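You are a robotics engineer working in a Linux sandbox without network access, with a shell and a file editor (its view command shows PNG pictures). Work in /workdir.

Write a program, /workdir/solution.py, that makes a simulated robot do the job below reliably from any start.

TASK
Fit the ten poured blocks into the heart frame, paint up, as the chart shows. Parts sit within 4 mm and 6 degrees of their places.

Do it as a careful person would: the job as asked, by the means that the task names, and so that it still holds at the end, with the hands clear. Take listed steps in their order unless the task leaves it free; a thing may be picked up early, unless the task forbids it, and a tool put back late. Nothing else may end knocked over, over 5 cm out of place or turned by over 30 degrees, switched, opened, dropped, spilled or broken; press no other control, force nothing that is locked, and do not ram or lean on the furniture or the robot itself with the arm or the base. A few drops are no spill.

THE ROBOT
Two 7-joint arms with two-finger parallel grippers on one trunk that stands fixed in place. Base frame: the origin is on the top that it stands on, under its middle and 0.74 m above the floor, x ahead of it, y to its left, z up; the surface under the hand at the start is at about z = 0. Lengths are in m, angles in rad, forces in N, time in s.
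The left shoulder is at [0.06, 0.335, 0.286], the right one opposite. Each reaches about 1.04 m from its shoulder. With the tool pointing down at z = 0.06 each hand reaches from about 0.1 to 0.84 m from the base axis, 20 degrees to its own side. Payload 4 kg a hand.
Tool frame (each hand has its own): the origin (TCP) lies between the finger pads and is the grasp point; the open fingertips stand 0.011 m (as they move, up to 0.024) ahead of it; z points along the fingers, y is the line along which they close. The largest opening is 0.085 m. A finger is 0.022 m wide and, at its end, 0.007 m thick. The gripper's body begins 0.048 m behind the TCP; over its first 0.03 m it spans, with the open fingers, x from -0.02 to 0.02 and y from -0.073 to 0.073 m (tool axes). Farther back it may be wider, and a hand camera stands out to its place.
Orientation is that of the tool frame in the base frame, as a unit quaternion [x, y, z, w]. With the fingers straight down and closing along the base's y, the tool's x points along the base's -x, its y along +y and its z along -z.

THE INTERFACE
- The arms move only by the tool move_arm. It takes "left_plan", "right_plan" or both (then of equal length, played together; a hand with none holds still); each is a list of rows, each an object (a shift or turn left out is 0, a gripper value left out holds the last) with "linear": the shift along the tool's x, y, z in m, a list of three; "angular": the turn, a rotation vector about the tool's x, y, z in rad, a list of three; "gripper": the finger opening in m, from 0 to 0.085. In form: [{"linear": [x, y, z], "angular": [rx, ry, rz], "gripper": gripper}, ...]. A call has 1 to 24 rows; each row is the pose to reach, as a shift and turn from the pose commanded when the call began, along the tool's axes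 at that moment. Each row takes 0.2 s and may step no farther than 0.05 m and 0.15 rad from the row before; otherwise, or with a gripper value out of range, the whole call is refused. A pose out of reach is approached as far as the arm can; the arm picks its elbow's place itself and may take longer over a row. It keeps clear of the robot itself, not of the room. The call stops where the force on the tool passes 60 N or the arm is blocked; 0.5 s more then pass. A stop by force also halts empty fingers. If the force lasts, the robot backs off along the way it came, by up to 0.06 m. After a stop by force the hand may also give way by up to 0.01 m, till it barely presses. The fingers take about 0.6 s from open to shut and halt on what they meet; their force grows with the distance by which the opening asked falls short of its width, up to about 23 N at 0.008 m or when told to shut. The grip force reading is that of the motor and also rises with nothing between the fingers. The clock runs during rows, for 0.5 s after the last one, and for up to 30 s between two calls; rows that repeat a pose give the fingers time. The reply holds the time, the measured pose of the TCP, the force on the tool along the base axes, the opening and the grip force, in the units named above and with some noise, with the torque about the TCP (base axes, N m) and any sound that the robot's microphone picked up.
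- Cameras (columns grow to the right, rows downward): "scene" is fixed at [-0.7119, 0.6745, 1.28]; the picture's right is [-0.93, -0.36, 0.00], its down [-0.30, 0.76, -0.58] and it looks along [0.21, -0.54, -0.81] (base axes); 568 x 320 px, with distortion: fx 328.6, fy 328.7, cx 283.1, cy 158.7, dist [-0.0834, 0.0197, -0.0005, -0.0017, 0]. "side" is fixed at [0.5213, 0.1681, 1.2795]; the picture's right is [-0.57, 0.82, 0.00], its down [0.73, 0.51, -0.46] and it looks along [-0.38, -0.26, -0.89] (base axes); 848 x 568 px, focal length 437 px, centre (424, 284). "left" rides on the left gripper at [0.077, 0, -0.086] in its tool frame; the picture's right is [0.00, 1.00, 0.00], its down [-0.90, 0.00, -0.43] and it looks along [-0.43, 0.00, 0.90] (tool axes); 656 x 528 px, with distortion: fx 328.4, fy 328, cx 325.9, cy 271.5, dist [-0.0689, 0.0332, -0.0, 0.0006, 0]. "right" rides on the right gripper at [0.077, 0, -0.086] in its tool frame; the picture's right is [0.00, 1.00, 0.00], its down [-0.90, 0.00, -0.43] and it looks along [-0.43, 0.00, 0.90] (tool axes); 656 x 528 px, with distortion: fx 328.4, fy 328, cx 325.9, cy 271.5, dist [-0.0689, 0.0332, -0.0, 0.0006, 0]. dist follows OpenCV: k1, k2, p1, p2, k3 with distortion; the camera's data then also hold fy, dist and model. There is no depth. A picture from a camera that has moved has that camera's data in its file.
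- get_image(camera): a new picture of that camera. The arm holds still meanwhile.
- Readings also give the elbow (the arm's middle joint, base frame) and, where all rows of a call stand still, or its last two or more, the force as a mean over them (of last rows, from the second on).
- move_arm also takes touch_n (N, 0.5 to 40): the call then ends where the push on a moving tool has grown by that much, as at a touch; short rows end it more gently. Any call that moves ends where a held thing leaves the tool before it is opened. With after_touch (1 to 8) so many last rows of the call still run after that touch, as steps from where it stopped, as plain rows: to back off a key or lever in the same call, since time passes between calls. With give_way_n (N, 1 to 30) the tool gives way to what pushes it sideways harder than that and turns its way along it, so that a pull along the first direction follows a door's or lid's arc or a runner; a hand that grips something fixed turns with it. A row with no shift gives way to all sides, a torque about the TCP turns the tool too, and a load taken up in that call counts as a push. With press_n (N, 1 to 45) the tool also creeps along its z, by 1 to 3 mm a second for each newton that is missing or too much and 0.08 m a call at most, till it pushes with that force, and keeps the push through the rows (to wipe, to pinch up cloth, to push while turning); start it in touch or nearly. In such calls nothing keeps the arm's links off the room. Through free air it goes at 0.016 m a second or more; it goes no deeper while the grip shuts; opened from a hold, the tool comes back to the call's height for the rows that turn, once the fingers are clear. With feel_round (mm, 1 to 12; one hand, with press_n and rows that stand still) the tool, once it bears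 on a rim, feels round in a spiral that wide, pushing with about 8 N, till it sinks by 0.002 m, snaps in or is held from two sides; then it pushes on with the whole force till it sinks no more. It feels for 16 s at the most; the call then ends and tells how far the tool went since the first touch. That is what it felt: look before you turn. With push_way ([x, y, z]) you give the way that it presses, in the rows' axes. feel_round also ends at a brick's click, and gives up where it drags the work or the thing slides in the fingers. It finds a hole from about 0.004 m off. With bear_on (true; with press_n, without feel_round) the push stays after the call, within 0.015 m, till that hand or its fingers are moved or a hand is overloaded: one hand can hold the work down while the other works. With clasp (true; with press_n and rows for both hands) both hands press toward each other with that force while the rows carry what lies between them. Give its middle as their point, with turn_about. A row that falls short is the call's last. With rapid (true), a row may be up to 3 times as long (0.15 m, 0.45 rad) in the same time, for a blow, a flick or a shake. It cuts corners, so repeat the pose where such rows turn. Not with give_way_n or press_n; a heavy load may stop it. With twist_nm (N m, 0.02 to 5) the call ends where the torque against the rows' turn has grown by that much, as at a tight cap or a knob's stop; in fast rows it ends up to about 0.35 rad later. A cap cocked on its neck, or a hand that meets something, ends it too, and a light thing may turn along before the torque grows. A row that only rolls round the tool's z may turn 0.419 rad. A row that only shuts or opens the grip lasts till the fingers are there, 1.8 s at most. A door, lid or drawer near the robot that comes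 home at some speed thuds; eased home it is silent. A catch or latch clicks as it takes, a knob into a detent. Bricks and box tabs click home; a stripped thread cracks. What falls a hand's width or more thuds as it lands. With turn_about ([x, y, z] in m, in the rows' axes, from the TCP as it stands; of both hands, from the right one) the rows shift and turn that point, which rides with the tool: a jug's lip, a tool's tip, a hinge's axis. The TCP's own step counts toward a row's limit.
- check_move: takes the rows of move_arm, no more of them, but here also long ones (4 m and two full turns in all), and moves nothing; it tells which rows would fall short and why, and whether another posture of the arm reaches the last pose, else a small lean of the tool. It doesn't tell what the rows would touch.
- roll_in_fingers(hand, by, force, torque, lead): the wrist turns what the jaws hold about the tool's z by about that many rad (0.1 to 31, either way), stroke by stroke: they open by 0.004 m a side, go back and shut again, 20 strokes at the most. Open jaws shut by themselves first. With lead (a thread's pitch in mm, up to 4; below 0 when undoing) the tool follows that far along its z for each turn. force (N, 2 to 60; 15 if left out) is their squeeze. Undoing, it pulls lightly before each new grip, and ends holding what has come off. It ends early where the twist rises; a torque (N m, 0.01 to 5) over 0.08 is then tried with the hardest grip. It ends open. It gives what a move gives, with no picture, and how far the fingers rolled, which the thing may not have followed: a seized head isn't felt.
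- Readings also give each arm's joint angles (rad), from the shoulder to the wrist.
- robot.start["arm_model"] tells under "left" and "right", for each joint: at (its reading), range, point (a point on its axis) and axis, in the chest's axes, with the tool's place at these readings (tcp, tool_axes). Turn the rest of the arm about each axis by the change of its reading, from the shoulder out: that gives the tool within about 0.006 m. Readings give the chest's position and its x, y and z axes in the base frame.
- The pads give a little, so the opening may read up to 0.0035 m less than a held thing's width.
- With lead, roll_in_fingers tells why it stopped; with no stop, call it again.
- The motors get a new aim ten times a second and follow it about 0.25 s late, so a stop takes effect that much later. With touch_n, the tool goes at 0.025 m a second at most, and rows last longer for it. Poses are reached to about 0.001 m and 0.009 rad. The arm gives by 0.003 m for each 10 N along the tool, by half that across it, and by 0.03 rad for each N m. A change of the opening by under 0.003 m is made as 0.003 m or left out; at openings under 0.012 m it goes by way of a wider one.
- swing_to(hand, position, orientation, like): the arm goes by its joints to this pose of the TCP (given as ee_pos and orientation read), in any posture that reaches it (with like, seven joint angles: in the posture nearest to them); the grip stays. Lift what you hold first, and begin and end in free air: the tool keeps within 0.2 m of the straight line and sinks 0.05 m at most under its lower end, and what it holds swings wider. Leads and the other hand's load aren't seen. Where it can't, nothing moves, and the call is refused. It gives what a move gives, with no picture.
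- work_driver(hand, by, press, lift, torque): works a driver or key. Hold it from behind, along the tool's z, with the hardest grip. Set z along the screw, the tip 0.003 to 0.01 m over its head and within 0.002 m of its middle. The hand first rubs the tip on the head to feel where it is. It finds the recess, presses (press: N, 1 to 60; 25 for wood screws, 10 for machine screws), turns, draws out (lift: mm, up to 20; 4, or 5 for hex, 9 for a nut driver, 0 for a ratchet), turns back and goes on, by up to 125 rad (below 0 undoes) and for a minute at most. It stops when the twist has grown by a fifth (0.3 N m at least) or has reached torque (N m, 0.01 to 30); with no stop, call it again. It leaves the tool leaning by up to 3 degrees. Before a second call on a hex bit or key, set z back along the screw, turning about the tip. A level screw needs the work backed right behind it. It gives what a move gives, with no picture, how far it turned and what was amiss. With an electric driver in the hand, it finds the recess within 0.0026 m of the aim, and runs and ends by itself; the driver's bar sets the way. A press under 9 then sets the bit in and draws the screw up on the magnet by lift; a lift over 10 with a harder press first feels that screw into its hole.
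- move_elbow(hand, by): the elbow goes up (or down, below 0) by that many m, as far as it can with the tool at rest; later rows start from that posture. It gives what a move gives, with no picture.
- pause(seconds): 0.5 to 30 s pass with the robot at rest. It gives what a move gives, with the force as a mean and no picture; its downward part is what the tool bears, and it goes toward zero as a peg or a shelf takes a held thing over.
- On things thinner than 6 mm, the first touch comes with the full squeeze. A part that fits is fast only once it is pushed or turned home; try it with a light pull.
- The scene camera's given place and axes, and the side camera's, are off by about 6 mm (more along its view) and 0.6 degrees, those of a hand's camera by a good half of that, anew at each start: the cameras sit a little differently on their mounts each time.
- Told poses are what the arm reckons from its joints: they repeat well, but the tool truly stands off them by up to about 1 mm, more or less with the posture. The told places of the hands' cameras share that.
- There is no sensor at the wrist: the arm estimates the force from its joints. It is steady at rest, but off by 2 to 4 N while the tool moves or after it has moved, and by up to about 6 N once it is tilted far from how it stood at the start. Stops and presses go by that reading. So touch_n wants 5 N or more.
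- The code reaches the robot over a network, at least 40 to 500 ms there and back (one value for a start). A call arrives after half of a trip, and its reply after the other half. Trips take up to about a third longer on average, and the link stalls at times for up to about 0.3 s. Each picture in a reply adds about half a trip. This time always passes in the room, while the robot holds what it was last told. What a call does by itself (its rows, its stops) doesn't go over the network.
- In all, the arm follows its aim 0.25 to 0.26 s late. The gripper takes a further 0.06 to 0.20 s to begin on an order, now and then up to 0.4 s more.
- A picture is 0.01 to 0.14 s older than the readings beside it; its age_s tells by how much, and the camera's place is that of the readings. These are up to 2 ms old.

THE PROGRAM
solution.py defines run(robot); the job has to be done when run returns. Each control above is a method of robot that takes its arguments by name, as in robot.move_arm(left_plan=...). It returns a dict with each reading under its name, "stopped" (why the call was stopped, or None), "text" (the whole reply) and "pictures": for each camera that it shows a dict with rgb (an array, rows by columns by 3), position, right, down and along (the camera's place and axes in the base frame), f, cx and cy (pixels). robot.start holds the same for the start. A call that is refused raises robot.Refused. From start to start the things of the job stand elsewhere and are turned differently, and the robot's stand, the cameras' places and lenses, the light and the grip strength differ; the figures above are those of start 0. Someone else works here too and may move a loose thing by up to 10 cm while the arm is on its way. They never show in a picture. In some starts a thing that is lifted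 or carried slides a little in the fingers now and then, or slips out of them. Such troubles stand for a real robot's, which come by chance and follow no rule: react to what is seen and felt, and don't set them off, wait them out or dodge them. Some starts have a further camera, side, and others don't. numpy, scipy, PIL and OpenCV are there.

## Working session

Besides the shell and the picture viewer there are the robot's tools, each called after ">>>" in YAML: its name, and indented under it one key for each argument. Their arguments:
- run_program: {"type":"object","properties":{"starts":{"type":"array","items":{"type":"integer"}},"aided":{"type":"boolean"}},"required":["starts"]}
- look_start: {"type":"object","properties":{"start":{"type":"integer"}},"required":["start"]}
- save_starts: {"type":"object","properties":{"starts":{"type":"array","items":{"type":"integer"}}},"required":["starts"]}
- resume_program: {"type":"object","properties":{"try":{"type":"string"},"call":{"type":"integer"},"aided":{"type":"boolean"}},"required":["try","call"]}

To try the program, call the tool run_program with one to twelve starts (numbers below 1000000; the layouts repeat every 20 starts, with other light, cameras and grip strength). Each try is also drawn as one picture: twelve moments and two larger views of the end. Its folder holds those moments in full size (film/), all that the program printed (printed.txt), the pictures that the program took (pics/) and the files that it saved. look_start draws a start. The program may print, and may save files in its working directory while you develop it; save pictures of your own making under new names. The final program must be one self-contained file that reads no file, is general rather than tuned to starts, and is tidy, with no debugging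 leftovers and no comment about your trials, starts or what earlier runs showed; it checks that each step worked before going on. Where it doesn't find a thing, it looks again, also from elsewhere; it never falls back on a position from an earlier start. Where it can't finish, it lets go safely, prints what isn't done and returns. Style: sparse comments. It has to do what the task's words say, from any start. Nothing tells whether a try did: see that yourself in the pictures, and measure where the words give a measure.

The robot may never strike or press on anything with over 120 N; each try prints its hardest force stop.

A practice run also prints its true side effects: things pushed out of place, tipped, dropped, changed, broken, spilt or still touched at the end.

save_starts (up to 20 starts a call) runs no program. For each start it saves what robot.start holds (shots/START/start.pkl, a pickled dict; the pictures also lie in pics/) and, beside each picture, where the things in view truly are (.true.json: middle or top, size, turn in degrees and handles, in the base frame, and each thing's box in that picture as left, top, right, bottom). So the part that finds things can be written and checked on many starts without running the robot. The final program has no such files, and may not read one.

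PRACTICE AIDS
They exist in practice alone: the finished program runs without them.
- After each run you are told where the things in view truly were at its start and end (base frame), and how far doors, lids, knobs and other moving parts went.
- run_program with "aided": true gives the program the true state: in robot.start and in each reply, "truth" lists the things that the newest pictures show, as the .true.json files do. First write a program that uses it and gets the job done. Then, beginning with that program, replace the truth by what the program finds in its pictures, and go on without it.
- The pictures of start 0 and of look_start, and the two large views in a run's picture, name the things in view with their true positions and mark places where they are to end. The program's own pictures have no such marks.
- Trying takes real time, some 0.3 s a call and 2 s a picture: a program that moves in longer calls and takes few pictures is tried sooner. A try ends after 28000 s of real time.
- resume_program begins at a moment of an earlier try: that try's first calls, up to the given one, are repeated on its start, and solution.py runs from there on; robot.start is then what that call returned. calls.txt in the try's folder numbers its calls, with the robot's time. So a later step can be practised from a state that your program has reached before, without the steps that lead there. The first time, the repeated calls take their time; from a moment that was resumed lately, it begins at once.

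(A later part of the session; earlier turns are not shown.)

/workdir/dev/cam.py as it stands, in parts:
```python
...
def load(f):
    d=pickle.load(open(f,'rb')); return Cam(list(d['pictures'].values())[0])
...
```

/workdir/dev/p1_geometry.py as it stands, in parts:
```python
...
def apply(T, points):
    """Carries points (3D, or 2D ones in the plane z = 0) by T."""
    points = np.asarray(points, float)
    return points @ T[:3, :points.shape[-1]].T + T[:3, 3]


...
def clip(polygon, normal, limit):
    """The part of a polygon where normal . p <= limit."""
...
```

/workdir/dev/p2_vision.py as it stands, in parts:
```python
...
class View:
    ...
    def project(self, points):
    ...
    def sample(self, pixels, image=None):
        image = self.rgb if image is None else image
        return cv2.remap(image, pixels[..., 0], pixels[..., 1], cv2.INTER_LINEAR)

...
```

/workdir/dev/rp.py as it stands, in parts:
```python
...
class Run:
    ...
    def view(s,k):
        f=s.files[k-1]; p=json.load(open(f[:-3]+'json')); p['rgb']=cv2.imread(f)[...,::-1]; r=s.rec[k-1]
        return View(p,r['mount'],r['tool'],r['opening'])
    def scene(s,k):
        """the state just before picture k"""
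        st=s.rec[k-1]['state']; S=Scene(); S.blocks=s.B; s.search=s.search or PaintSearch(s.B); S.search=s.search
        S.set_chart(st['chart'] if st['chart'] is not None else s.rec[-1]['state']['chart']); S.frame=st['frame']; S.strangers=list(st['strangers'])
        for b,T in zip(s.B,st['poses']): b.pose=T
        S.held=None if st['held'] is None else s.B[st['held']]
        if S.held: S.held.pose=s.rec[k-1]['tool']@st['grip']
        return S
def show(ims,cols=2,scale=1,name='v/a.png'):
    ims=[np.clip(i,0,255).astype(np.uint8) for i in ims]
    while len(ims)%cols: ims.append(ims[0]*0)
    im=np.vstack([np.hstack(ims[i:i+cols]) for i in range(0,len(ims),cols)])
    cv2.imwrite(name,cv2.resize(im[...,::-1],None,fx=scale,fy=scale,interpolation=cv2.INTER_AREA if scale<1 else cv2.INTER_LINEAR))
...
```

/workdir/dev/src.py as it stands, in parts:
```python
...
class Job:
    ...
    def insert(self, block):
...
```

View /workdir/v/a.png

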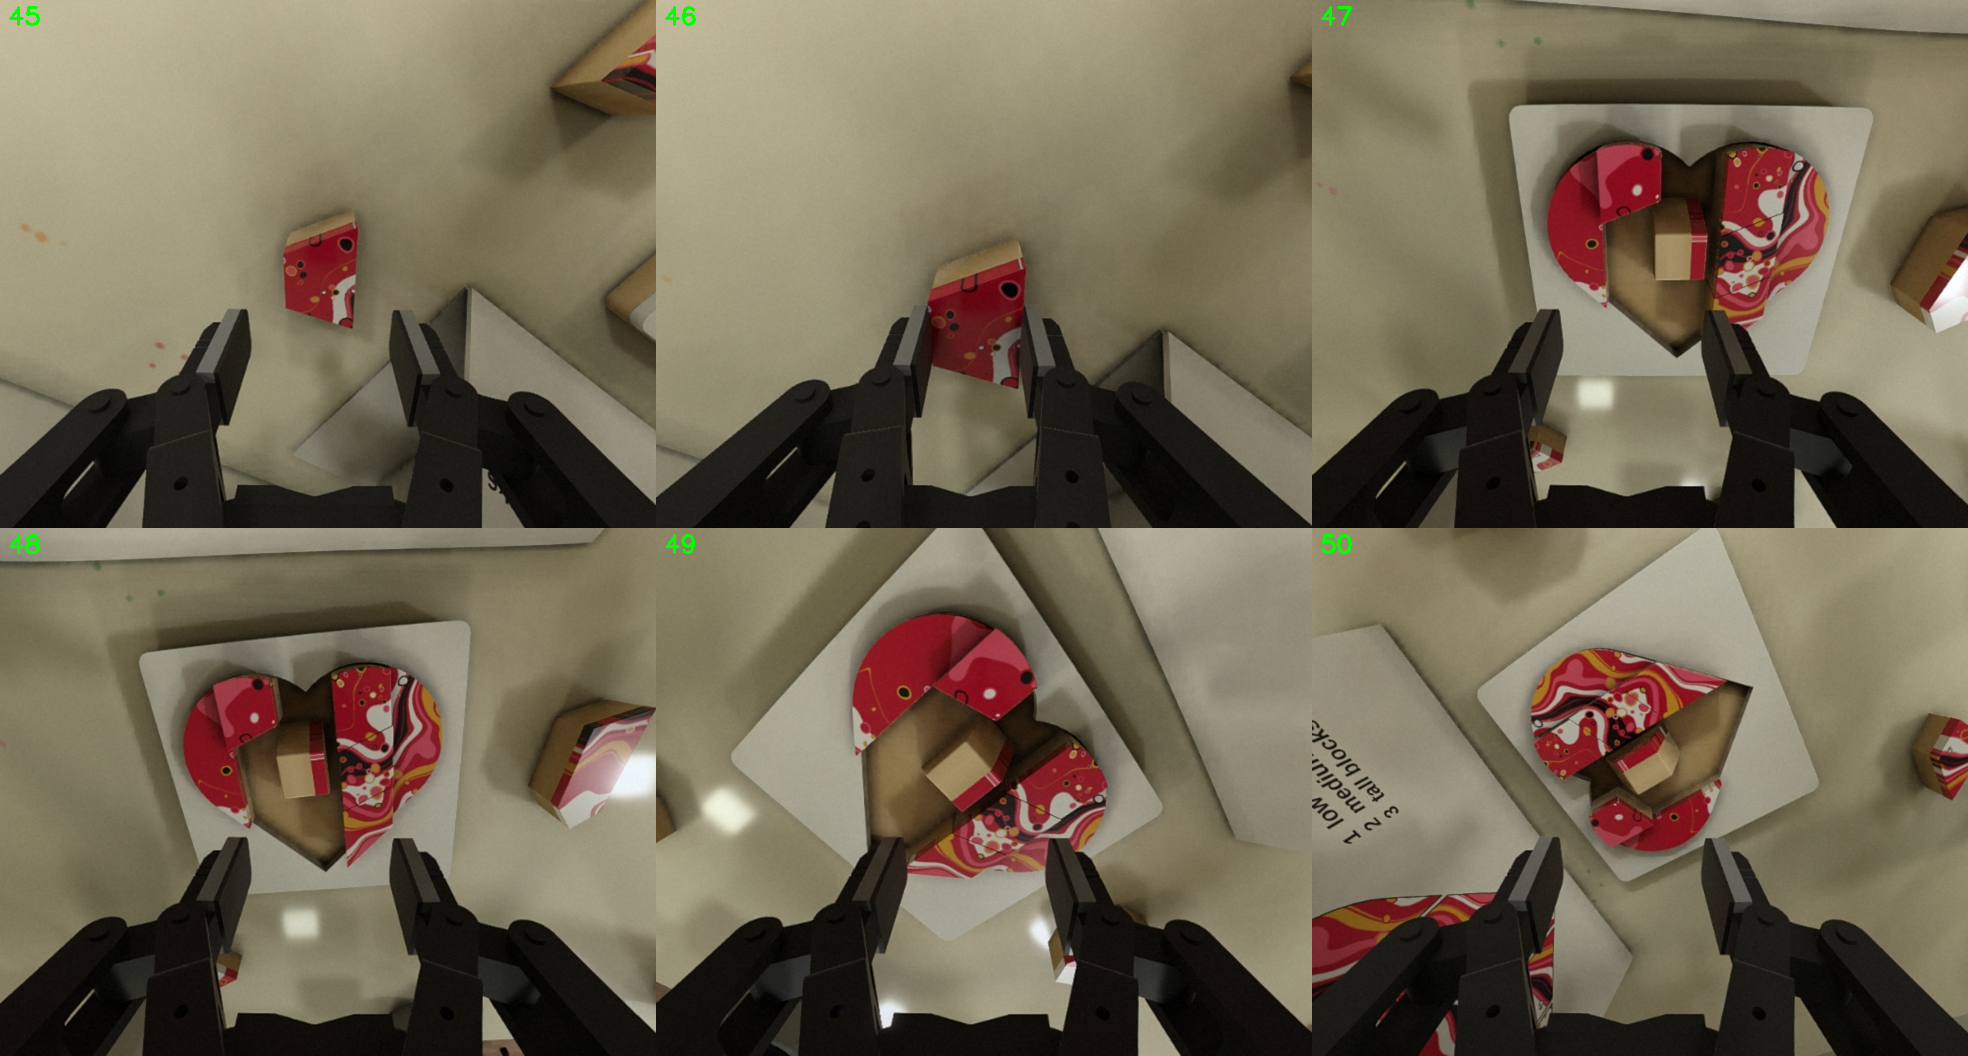

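```bash
cd /workdir && sed -n 150,200p runs/007_start1/printed.txt | cut -c1-220; grep -n "STOP" runs/00[67]*/printed.txt | cut -c1-330
```

```text
  seat [ 0.12 -1.25] now [-6.97 -6.75  1.14  4.01  1.75 -3.9 ]
  c104 t176 r -> (346.9 62.5 64.0 | -0.002 0.004) err [0.74 0.02 1.15 4.11 1.88] F [-1.0, 2.4, 2.8] w35.1 q3,7 -0.031 2.194 
  c105 grip 56.0 -> 55.9
  c106 t179 r -> (346.9 62.0 124.1 | 0.002 0.006) err [ 0.4  -0.2   0.4   1.98  4.01] F [-0.6, 0.5, 0.6] w55.9 q3,7 -0.019 2.208 
  pic39 frame True (367.8 98.7 28.4 -1.570) fit 0.93/0.61 missing [] measured [0, 1, 2, 5, 6, 7, 9] strangers [] low 
  in frame: 0(-0.2 -1.3 0.0 -0.1°) 1(0.6 0.7 0.0 -0.2°) 5(-0.4 -0.3 0.0 0.2°) 6(0.7 -0.0 0.1 0.3°) 7(0.4 -0.2 0.0 0.2°)
== c107 t179 block 2 upper left medium block [433.54 301.59  30.96]
  c108 t184 r -> (240.0 -560.0 360.0 | -2.048 0.000) err [-1.8   0.8   0.1   0.63  1.71] F [-0.3, 1.9, -0.4] w55.9 q3,7 0.696 1.934 
  plan left cost 1.46 (433.5 301.6 45.3 | 2.824 0.000) (431.5 134.4 64.7 | 0.001 -0.000) True
  c110 t189 l -> (433.5 301.6 90.3 | 2.824 0.000) err [ 0.36 -0.79 -0.26 -1.38 -1.66] F [-1.6, -1.4, -1.5] w55.9 q3,7 0.597 0.724 
  pic40 frame True (366.6 99.7 29.4 -1.579) fit 0.93/0.22 missing [] measured [0, 2] strangers [] low 
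  c112 t191 l -> (435.3 303.1 45.3 | 2.809 0.000) err [ 0.25 -0.01  0.84 -1.24  0.98] F [0.1, -1.6, -0.4] w55.9 q3,7 0.494 0.81 
  c113 grip 0.0 -> 35.1
  pic41 frame False (366.6 99.7 29.4 -1.579) fit 1.00/0.10 missing [] measured [2] strangers [] low  2:0.88/1.00 2:0.88/1.00
  c115 t195 l -> (435.4 303.2 107.3 | 2.806 0.003) err [ 0.    0.5   0.65  1.98 -2.28] F [-1.6, -2.2, 0.0] w35.1 q3,7 0.625 0.717 
  held True [0.99, 0.0, 0.0] [ 0.27  0.28 -0.59  4.15  4.62 -4.94]
  entry [ 2.5  -3.25] room 3.06 now [-168.73    3.36  -20.22   -0.1    -0.25 2808.93]
  c117 t201 l -> (427.1 132.7 107.3 | -0.003 0.004) err [-0.05 -0.49  0.17 -1.09  3.85] F [1.5, -1.4, -0.2] w35.1 q3,7 -0.161 2.545 
  held True [0.94, 0.95, 0.95] [ 0.28  0.17 -0.58  4.53  4.62 -5.39]
  pic42 frame True (367.6 99.3 28.7 -1.578) fit 0.99/0.34 missing [] measured [0, 1, 5, 6, 7] strangers [] low 
  entry [ 2.75 -3.5 ] room 3.14 now [ 2.62 -4.27 41.84 -6.22  7.49 -1.8 ]
  c119 t205 l -> (427.9 132.0 66.7 | -0.002 0.005) err [ 0.27  0.55  0.24  0.24 -2.55] F [0.0, -1.7, -1.6] w35.1 q3,7 -0.152 2.524 
  held True [0.94, 0.95, 0.95] [ 0.28  0.17 -0.57  4.94  4.62 -4.65]
  pic43 frame True (367.2 99.1 29.1 -1.575) fit 0.93/0.23 missing [] measured [0, 1, 5, 6, 7] strangers [] low 
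  seat [-0.5   0.75] now [ 2.27 -2.7   0.93  1.87 -0.85 -2.16]
  c121 t207 l -> (431.7 135.3 65.5 | 0.000 0.005) err [-0.31 -0.17  0.63 -2.16  3.05] F [-1.8, -1.8, 0.6] w35.1 q3,7 -0.154 2.531 
  c122 grip 56.0 -> 55.9
  c123 t209 l -> (431.4 135.1 126.0 | -0.002 0.008) err [ 0.2 -0.2 -0.3  2.   0. ] F [-0.8, -1.5, 0.0] w55.9 q3,7 -0.161 2.566 
  pic44 frame True (367.8 99.5 28.2 -1.578) fit 1.00/0.43 missing [] measured [0, 1, 2, 5, 6, 7] strangers [] low 
  in frame: 0(0.1 -1.5 0.0 0.1°) 1(1.0 0.4 0.1 -0.2°) 2(-0.2 -0.2 0.0 0.0°) 5(0.2 -0.7 0.1 0.2°) 6(1.3 -0.4 0.1 0.3°) 7(0.9 -0.6 0.0 0.2°)
== c124 t209 block 3 middle left medium block [ 542.74 -174.52   31.1 ]
  plan left cost 1.29 (542.7 -174.5 45.3 | 0.569 0.000) (388.6 135.0 64.6 | 3.134 0.003) True
  c126 t213 l -> (542.7 -174.5 90.3 | 0.569 0.000) err [ 0.16  0.92 -2.26  2.64 -0.34] F [-1.5, -1.6, 0.2] w55.9 q3,7 0.003 1.766 
  pic45 frame False (367.8 99.5 28.2 -1.578) fit 0.00/0.00 missing [] measured [3] strangers [] low 
  c128 t215 l -> (541.4 -175.1 45.3 | 0.561 0.000) err [ 0.39 -0.49  0.94  0.06 -3.55] F [1.4, -1.5, -0.3] w55.9 q3,7 -0.003 1.77 
  c129 grip 0.0 -> 35.1
  pic46 frame False (367.8 99.5 28.2 -1.578) fit 0.00/0.00 missing [] measured [3] strangers [] low 
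  c131 t218 l -> (542.3 -175.9 106.8 | 0.561 -0.004) err [ 0.3   0.7  -0.23 -0.02  3.55] F [-0.6, -1.4, 0.1] w35.1 q3,7 -0.01 1.77 
  held True [0.98, 1.0, 0.0] [-0.3   0.57 -0.9   0.44 -9.49  0.98]
  entry [ 2.5  -1.75] room 3.09 now [  310.46   155.63   -19.29    -1.97     0.44 -2572.1 ]
   STOP stopped in row 3 (left hand): the held thing left the tool; the commanded pose is now the measured one | ["left joints allow a turn about the tool's z of: [4.712, -3.665]", 'stopped in row 3 (left hand): the held
  c133 t225 l -> (386.3 132.2 106.8 | 3.133 -0.000) err [0.06 0.56 0.22 2.21 0.45] F [-1.6, -0.9, -0.3] w0.0 q3,7 0.648 -0.077 FAILED
middle left medium block: the move was cut short
  RECOVER
  c134 grip 0.0 -> 0.0
  c135 grip 56.0 -> 55.9
  c136 t228 l -> (386.5 132.7 150.0 | 3.136 0.000) err [-0.4  0.5  0.6 -0.   2. ] F [-0.1, -1.5, -0.5] w55.9 q3,7 0.702 -0.157 
  pic47 frame True (367.8 99.3 29.0 -1.578) fit 0.91/0.68 missing [3] measured [0, 1, 2, 5, 6] strangers [(0.39, 0.09)] low  3:0.38/1.00 3:0.25/1.00
== c137 t228 block 3 middle left medium block None
  c138 t231 l -> (385.5 92.2 170.0 | 3.048 0.000) err [ 0.21 -0.62 -0.4  -2.91  3.9 ] F [0.9, -1.7, 0.0] w55.9 q3,7 0.672 -0.199 
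  pic48 frame True (368.1 98.9 28.9 -1.576) fit 0.94/0.68 missing [3] measured [0, 1, 2, 5, 6, 7, 9] strangers [(0.39, 0.09)] low  3:0.25/1.00 3:0.40/1.00
runs/006_start0/printed.txt:37:   STOP stopped in row 20 (right hand): the held thing left the tool; the commanded pose is now the measured one | ["right joints allow a turn about the tool's z of: [4.189, -4.363]", 'stopped in row 20 (right hand): the held thing left the tool; the commanded pose is now the measured one']
runs/006_start0/printed.txt:203:   STOP stopped in row 13 (right hand): the force on the tool changed by as much as was asked; the commanded pose now lies on the row's line, as far along as the tool got | ["right joints allow a turn about the tool's z of: [4.014, -4.538]", "stopped in row 13 (right hand): the force on the tool c
runs/006_start0/printed.txt:217:   STOP stopped in row 13 (right hand): the force on the tool changed by as much as was asked; the commanded pose now lies on the row's line, as far along as the tool got | ["right joints allow a turn about the tool's z of: [4.014, -4.538]", "stopped in row 13 (right hand): the force on the tool c
runs/007_start0/printed.txt:64:   STOP stopped in row 10 (right hand): the held thing left the tool; the commanded pose is now the measured one | ["right joints allow a turn about the tool's z of: [3.665, -4.712]", 'stopped in row 10 (right hand): the held thing left the tool; the commanded pose is now the measured one']
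runs/007_start1/printed.txt:190:   STOP stopped in row 3 (left hand): the held thing left the tool; the commanded pose is now the measured one | ["left joints allow a turn about the tool's z of: [4.712, -3.665]", 'stopped in row 3 (left hand): the held thing left the tool; the commanded pose is now the measured one']
runs/007_start3/printed.txt:227:   STOP stopped in row 7 (right hand): the force on the tool changed by as much as was asked; the commanded pose now lies on the row's line, as far along as the tool got | ["right joints allow a turn about the tool's z of: [6.283, -2.269]", "stopped in row 7 (right hand): the force on the tool cha
```

```bash
cd /workdir && cat > dev/t.py <<'E'
import sys; sys.path.insert(0,'dev')
from rp import *
ims=[]
def feat(rgb):
    r,g,b=np.moveaxis(cv2.GaussianBlur(rgb,(0,0),0.8),-1,0); return (r-g)/(r+g+b+30)
for s in (0,3,5,8,11,13,16,19):
    f=sorted(glob.glob(f'shots/{s}/pics/*left.png'))[0]
    im=cv2.imread(f)[...,::-1].astype(np.float32); a=feat(im); t=np.median(a)
    print(s,'table',t,np.percentile(a,[10,30,70]))
    h=np.log(np.maximum(a-t,0)/0.04+1)
    ims+=[im,cv2.applyColorMap(np.clip(h*85,0,255).astype(np.uint8),cv2.COLORMAP_JET)[...,::-1]]
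r=Run('7/1')
for k in (47,50):
    im=r.view(k).rgb; a=feat(im); t=np.median(a); h=np.log(np.maximum(a-t,0)/0.04+1)
    ims+=[im,cv2.applyColorMap(np.clip(h*85,0,255).astype(np.uint8),cv2.COLORMAP_JET)[...,::-1]]
show(ims,4,0.6)
E
python3 dev/t.py
```

```text
0 table -0.0035249637 [-0.01 -0.01 -0.  ]
3 table 0.030750837 [0.02 0.03 0.04]
5 table 0.016680382 [0.01 0.01 0.02]
8 table 0.038134508 [0.03 0.03 0.04]
11 table 0.021374777 [0.01 0.02 0.02]
13 table 0.00047084742 [-0.01 -0.    0.  ]
16 table 0.0147946505 [0.01 0.01 0.02]
19 table 0.018068679 [0.01 0.01 0.02]
```

View /workdir/v/a.png

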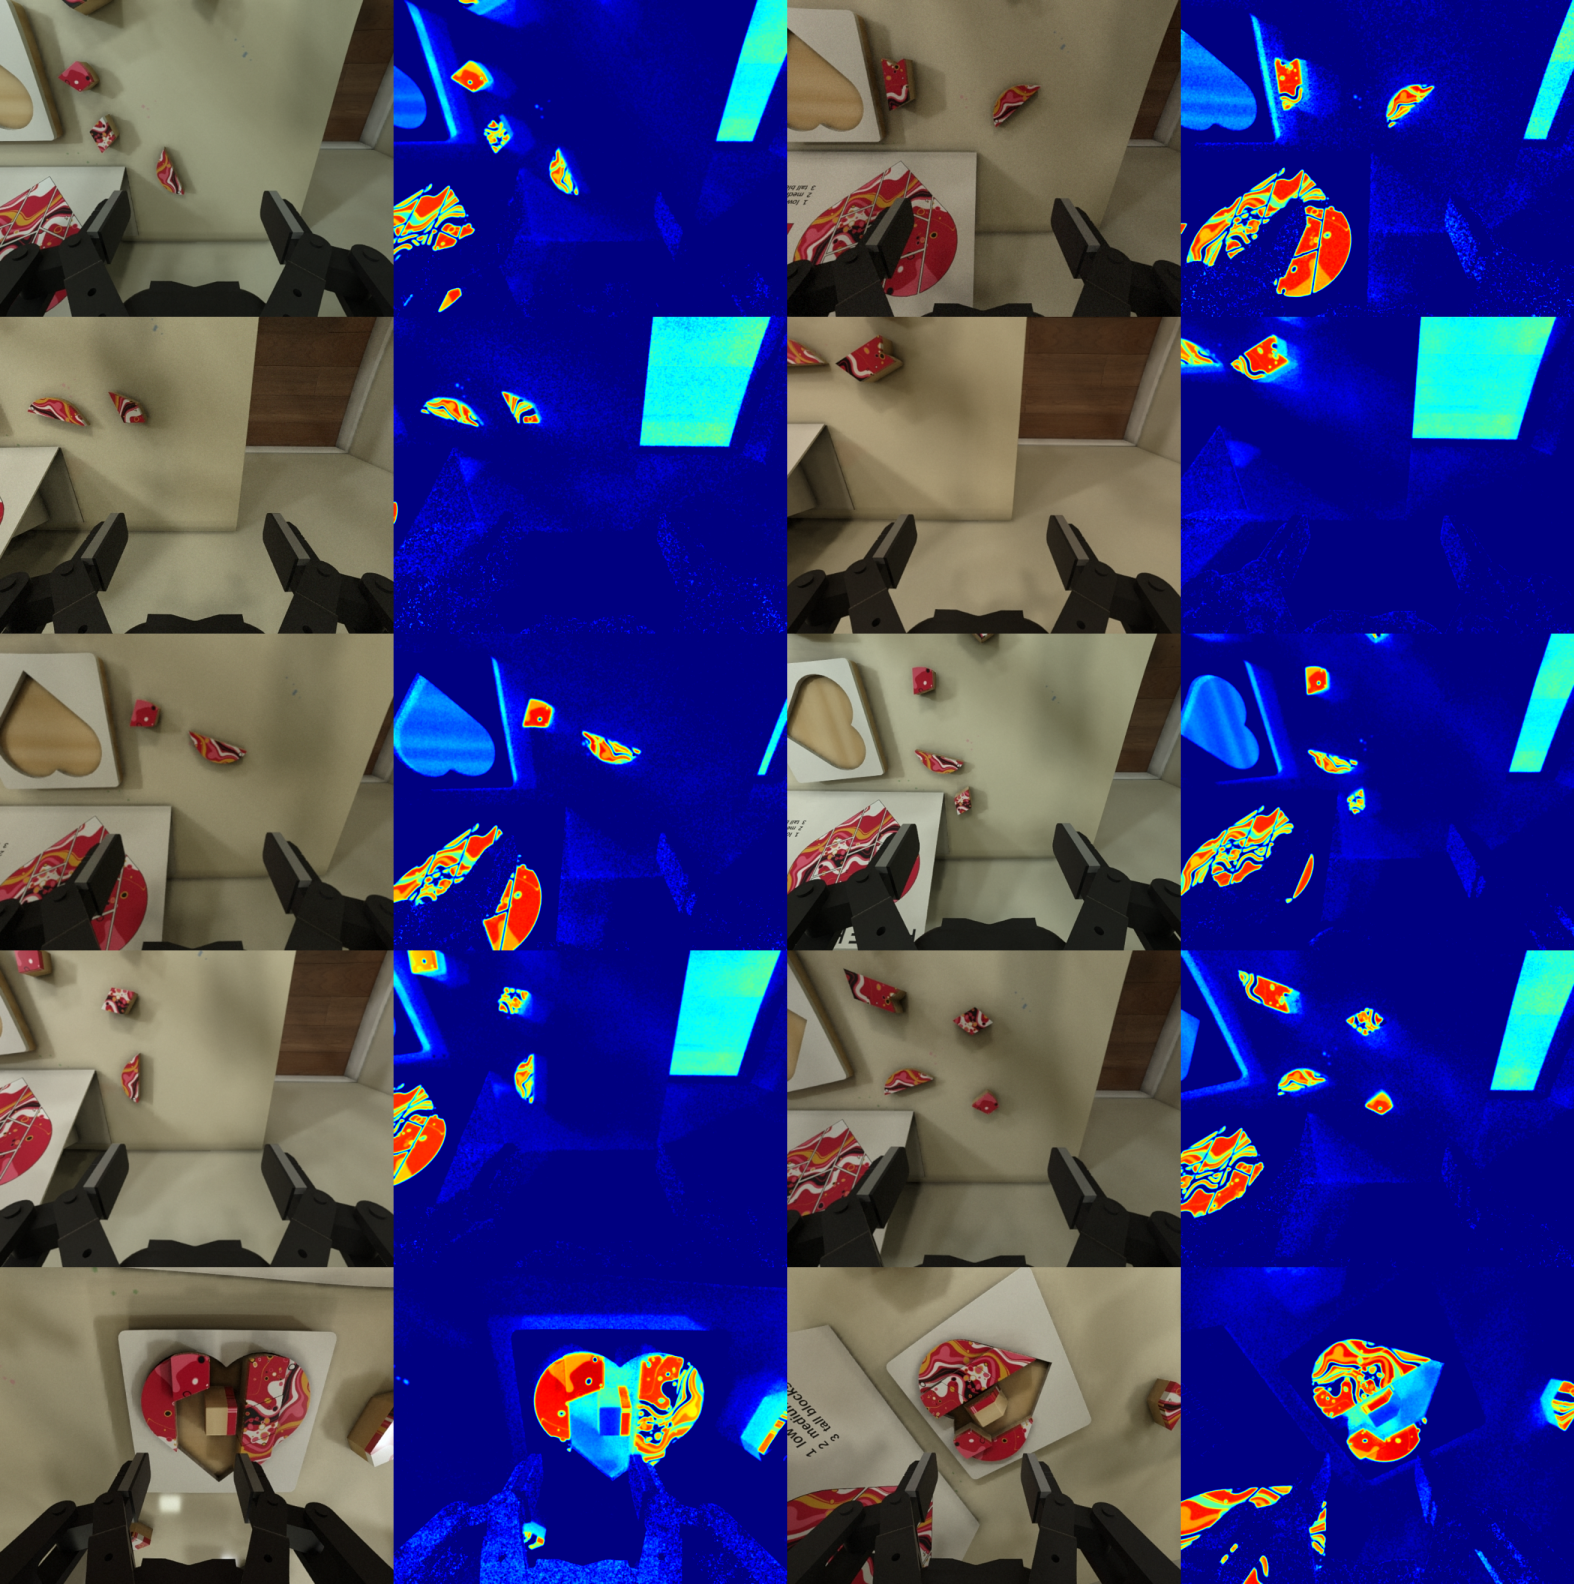

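```bash
cd /workdir && cat > dev/t.py <<'E'
import sys; sys.path.insert(0,'dev')
from rp import *
ims=[]
for s in (1,4,7,10,13,17):
    f=sorted(glob.glob(f'shots/{s}/pics/*scene.png'))[0]
    im=cv2.imread(f)[...,::-1].copy(); cv2.putText(im,str(s),(8,24),0,.8,(0,255,0),2); ims.append(im)
show(ims,3,1.15)
for s in range(20):
    t=json.load(open(sorted(glob.glob(f'shots/{s}/pics/*scene*.true.json'))[0]))
    if s==0: print(t if len(str(t))<600 else str(t)[:600])
E
python3 dev/t.py
```

```text
{'time_s': 0.0, 'things': [{'name': 'heart frame', 'centre': [0.368, -0.21, 0.015], 'size': [0.216, 0.204, 0.029], 'yaw': -89.0, 'tilt': 0, 'foot_top_z': [0.0, 0.029], 'box': [128, 91, 183, 131]}, {'name': 'low poured block', 'centre': [0.455, -0.499, 0.01], 'size': [0.035, 0.106, 0.02], 'yaw': 166.0, 'tilt': 0, 'foot_top_z': [0.0, 0.02], 'box': [167, 69, 181, 82]}, {'name': 'medium poured block', 'centre': [0.221, 0.171, 0.016], 'size': [0.035, 0.068, 0.031], 'yaw': -110.0, 'tilt': 0, 'foot_top_z': [0.0, 0.031], 'box': [129, 168, 143, 179]}, {'name': 'medium poured block', 'centre': [0.374, -
```

View /workdir/v/a.png

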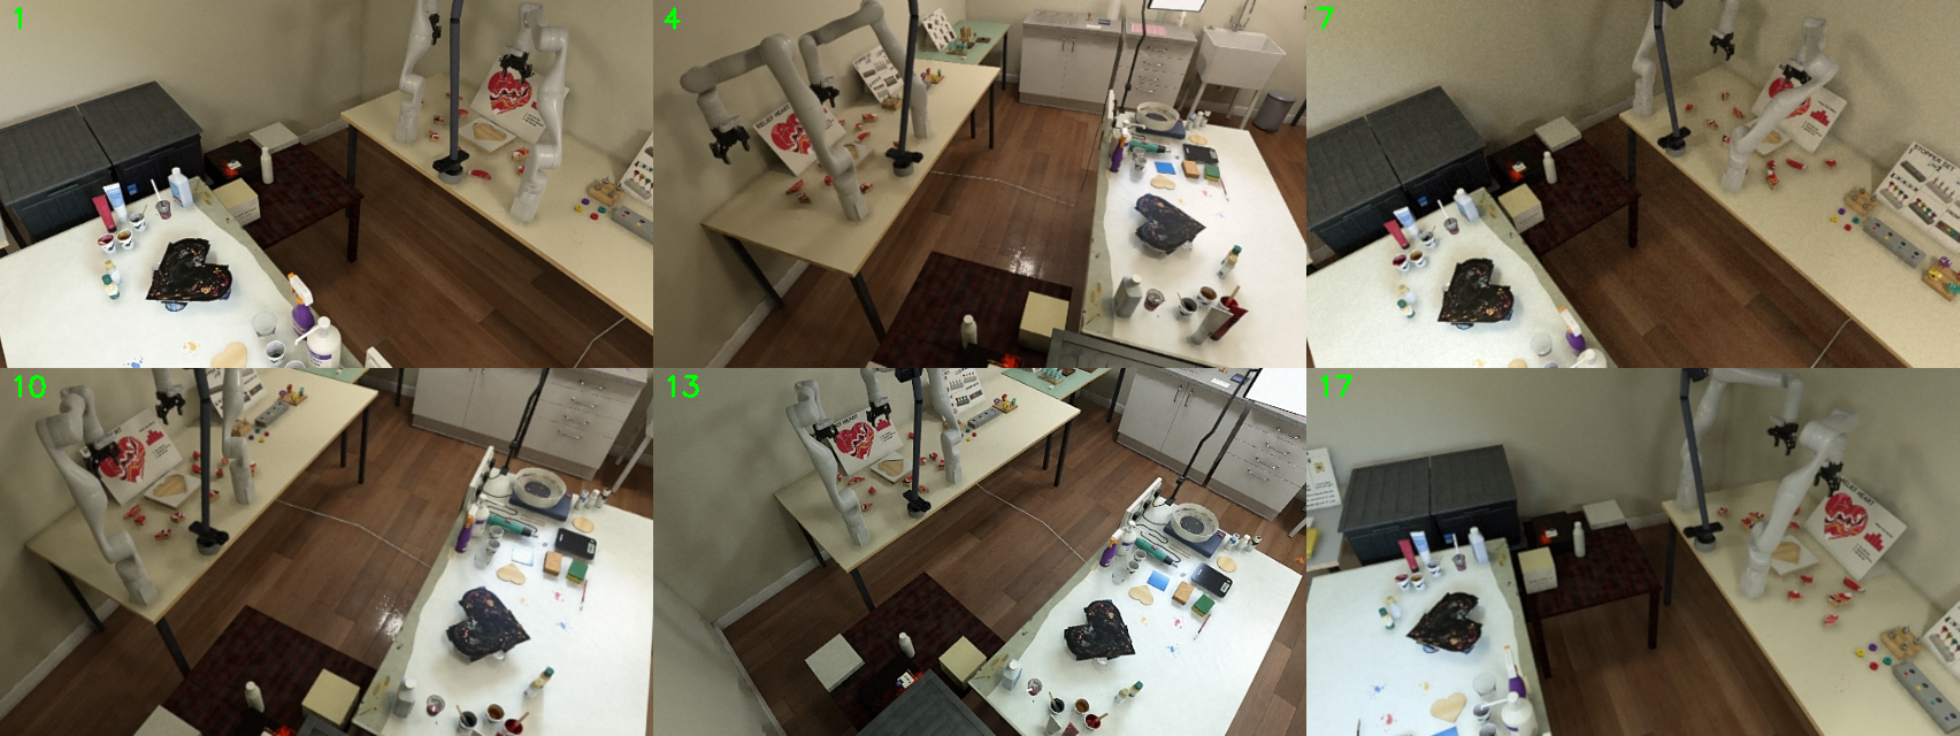

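```bash
cd /workdir && cat > dev/t.py <<'E'
import sys; sys.path.insert(0,'dev')
from rp import *
ims=[]
for s in range(20):
    th={}
    for f in glob.glob(f'shots/{s}/pics/*.true.json'):
        for t in json.load(open(f))['things']: th[(t['name'],tuple(t['centre']))]=t
    F=[t for t in th.values() if t['name']=='heart frame'][0]; B=np.array([t['centre'] for t in th.values() if 'block' in t['name']]); C=[t for t in th.values() if 'chart' in t['name']]
    d=B-F['centre']
    print(s,F['centre'][:2],'chart',C[0]['centre'][:2],len(B),'dx',d[:,0].min().round(2),d[:,0].max().round(2),'dy',d[:,1].min().round(2),d[:,1].max().round(2),'r',norm(d[:,:2],axis=1).max().round(2),{t['name'] for t in th.values()}-{'heart frame','low poured block','medium poured block','tall poured block'})
# top view of the kit from run pictures
for n in ('7/1','7/0','7/2','7/3'):
    r=Run(n); v=r.view(3); F=r.rec[-1]['state']['frame']
    xs,ys=np.arange(0.8,-0.05,-0.002),np.arange(0.2,-1.1,-0.002)
    P=np.stack([*np.meshgrid(ys,xs)][::-1],-1)+[0,F[1,3]]
    im=v.sample(v.project(apply(np.eye(4),P))).copy()
    for d in (-.3,-.5,-.7,-.9): i=int((0.2-d)/.002); cv2.line(im,(i,0),(i,20),(0,255,0)); cv2.putText(im,str(d),(i,30),0,.4,(0,255,0))
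    for d in (0,.2,.4,.6): i=int((0.8-d)/.002); cv2.putText(im,'-'+str(d),(0,i+4),0,.4,(0,255,0))
    ims.append(im)
show(ims,2,1.2)
E
python3 dev/t.py
```

```text
0 [0.368, -0.21] chart [0.631, -0.199] 10 dx -0.17 0.18 dy -0.35 0.38 r 0.41 {'heart chart'}
1 [0.368, 0.1] chart [0.617, 0.115] 10 dx -0.26 0.17 dy -0.28 0.42 r 0.42 {'heart chart'}
2 [0.388, -0.176] chart [0.632, -0.2] 10 dx -0.29 0.13 dy -0.36 0.31 r 0.4 {'heart chart'}
3 [0.39, -0.202] chart [0.619, -0.125] 10 dx -0.25 0.1 dy -0.28 0.35 r 0.38 {'heart chart'}
4 [0.332, 0.003] chart [0.586, -0.008] 10 dx -0.24 0.23 dy -0.38 0.34 r 0.39 {'heart chart'}
5 [0.343, -0.065] chart [0.578, -0.038] 10 dx -0.34 0.07 dy -0.29 0.4 r 0.4 {'heart chart'}
6 [0.402, -0.107] chart [0.629, -0.043] 10 dx -0.28 0.1 dy -0.34 0.36 r 0.37 {'heart chart'}
7 [0.41, -0.207] chart [0.628, -0.234] 10 dx -0.24 0.12 dy -0.34 0.39 r 0.42 {'heart chart'}
8 [0.293, -0.085] chart [0.526, -0.07] 10 dx -0.2 0.09 dy -0.38 0.37 r 0.39 {'heart chart'}
9 [0.328, -0.122] chart [0.582, -0.15] 10 dx -0.19 0.21 dy -0.36 0.26 r 0.38 {'heart chart'}
10 [0.387, -0.201] chart [0.63, -0.209] 10 dx -0.24 0.08 dy -0.3 0.25 r 0.39 {'heart chart'}
11 [0.384, -0.079] chart [0.633, -0.092] 10 dx -0.23 0.08 dy -0.31 0.28 r 0.34 {'heart chart'}
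12 [0.374, -0.228] chart [0.631, -0.211] 10 dx -0.21 0.2 dy -0.28 0.4 r 0.41 {'heart chart'}
13 [0.383, -0.136] chart [0.627, -0.113] 10 dx -0.28 0.17 dy -0.29 0.32 r 0.36 {'heart chart'}
14 [0.268, -0.148] chart [0.511, -0.133] 10 dx -0.24 0.22 dy -0.34 0.38 r 0.4 {'heart chart'}
15 [0.368, -0.1] chart [0.612, -0.106] 10 dx -0.2 0.09 dy -0.25 0.3 r 0.32 {'heart chart'}
16 [0.354, -0.175] chart [0.582, -0.15] 10 dx -0.24 0.15 dy -0.34 0.34 r 0.37 {'heart chart'}
17 [0.308, -0.201] chart [0.623, -0.236] 10 dx -0.11 0.26 dy -0.4 0.39 r 0.41 {'heart chart'}
18 [0.405, -0.011] chart [0.632, 0.0] 10 dx -0.23 0.08 dy -0.41 0.32 r 0.41 {'heart chart'}
19 [0.321, -0.121] chart [0.582, -0.1] 10 dx -0.17 0.2 dy -0.28 0.39 r 0.41 {'heart chart'}
```

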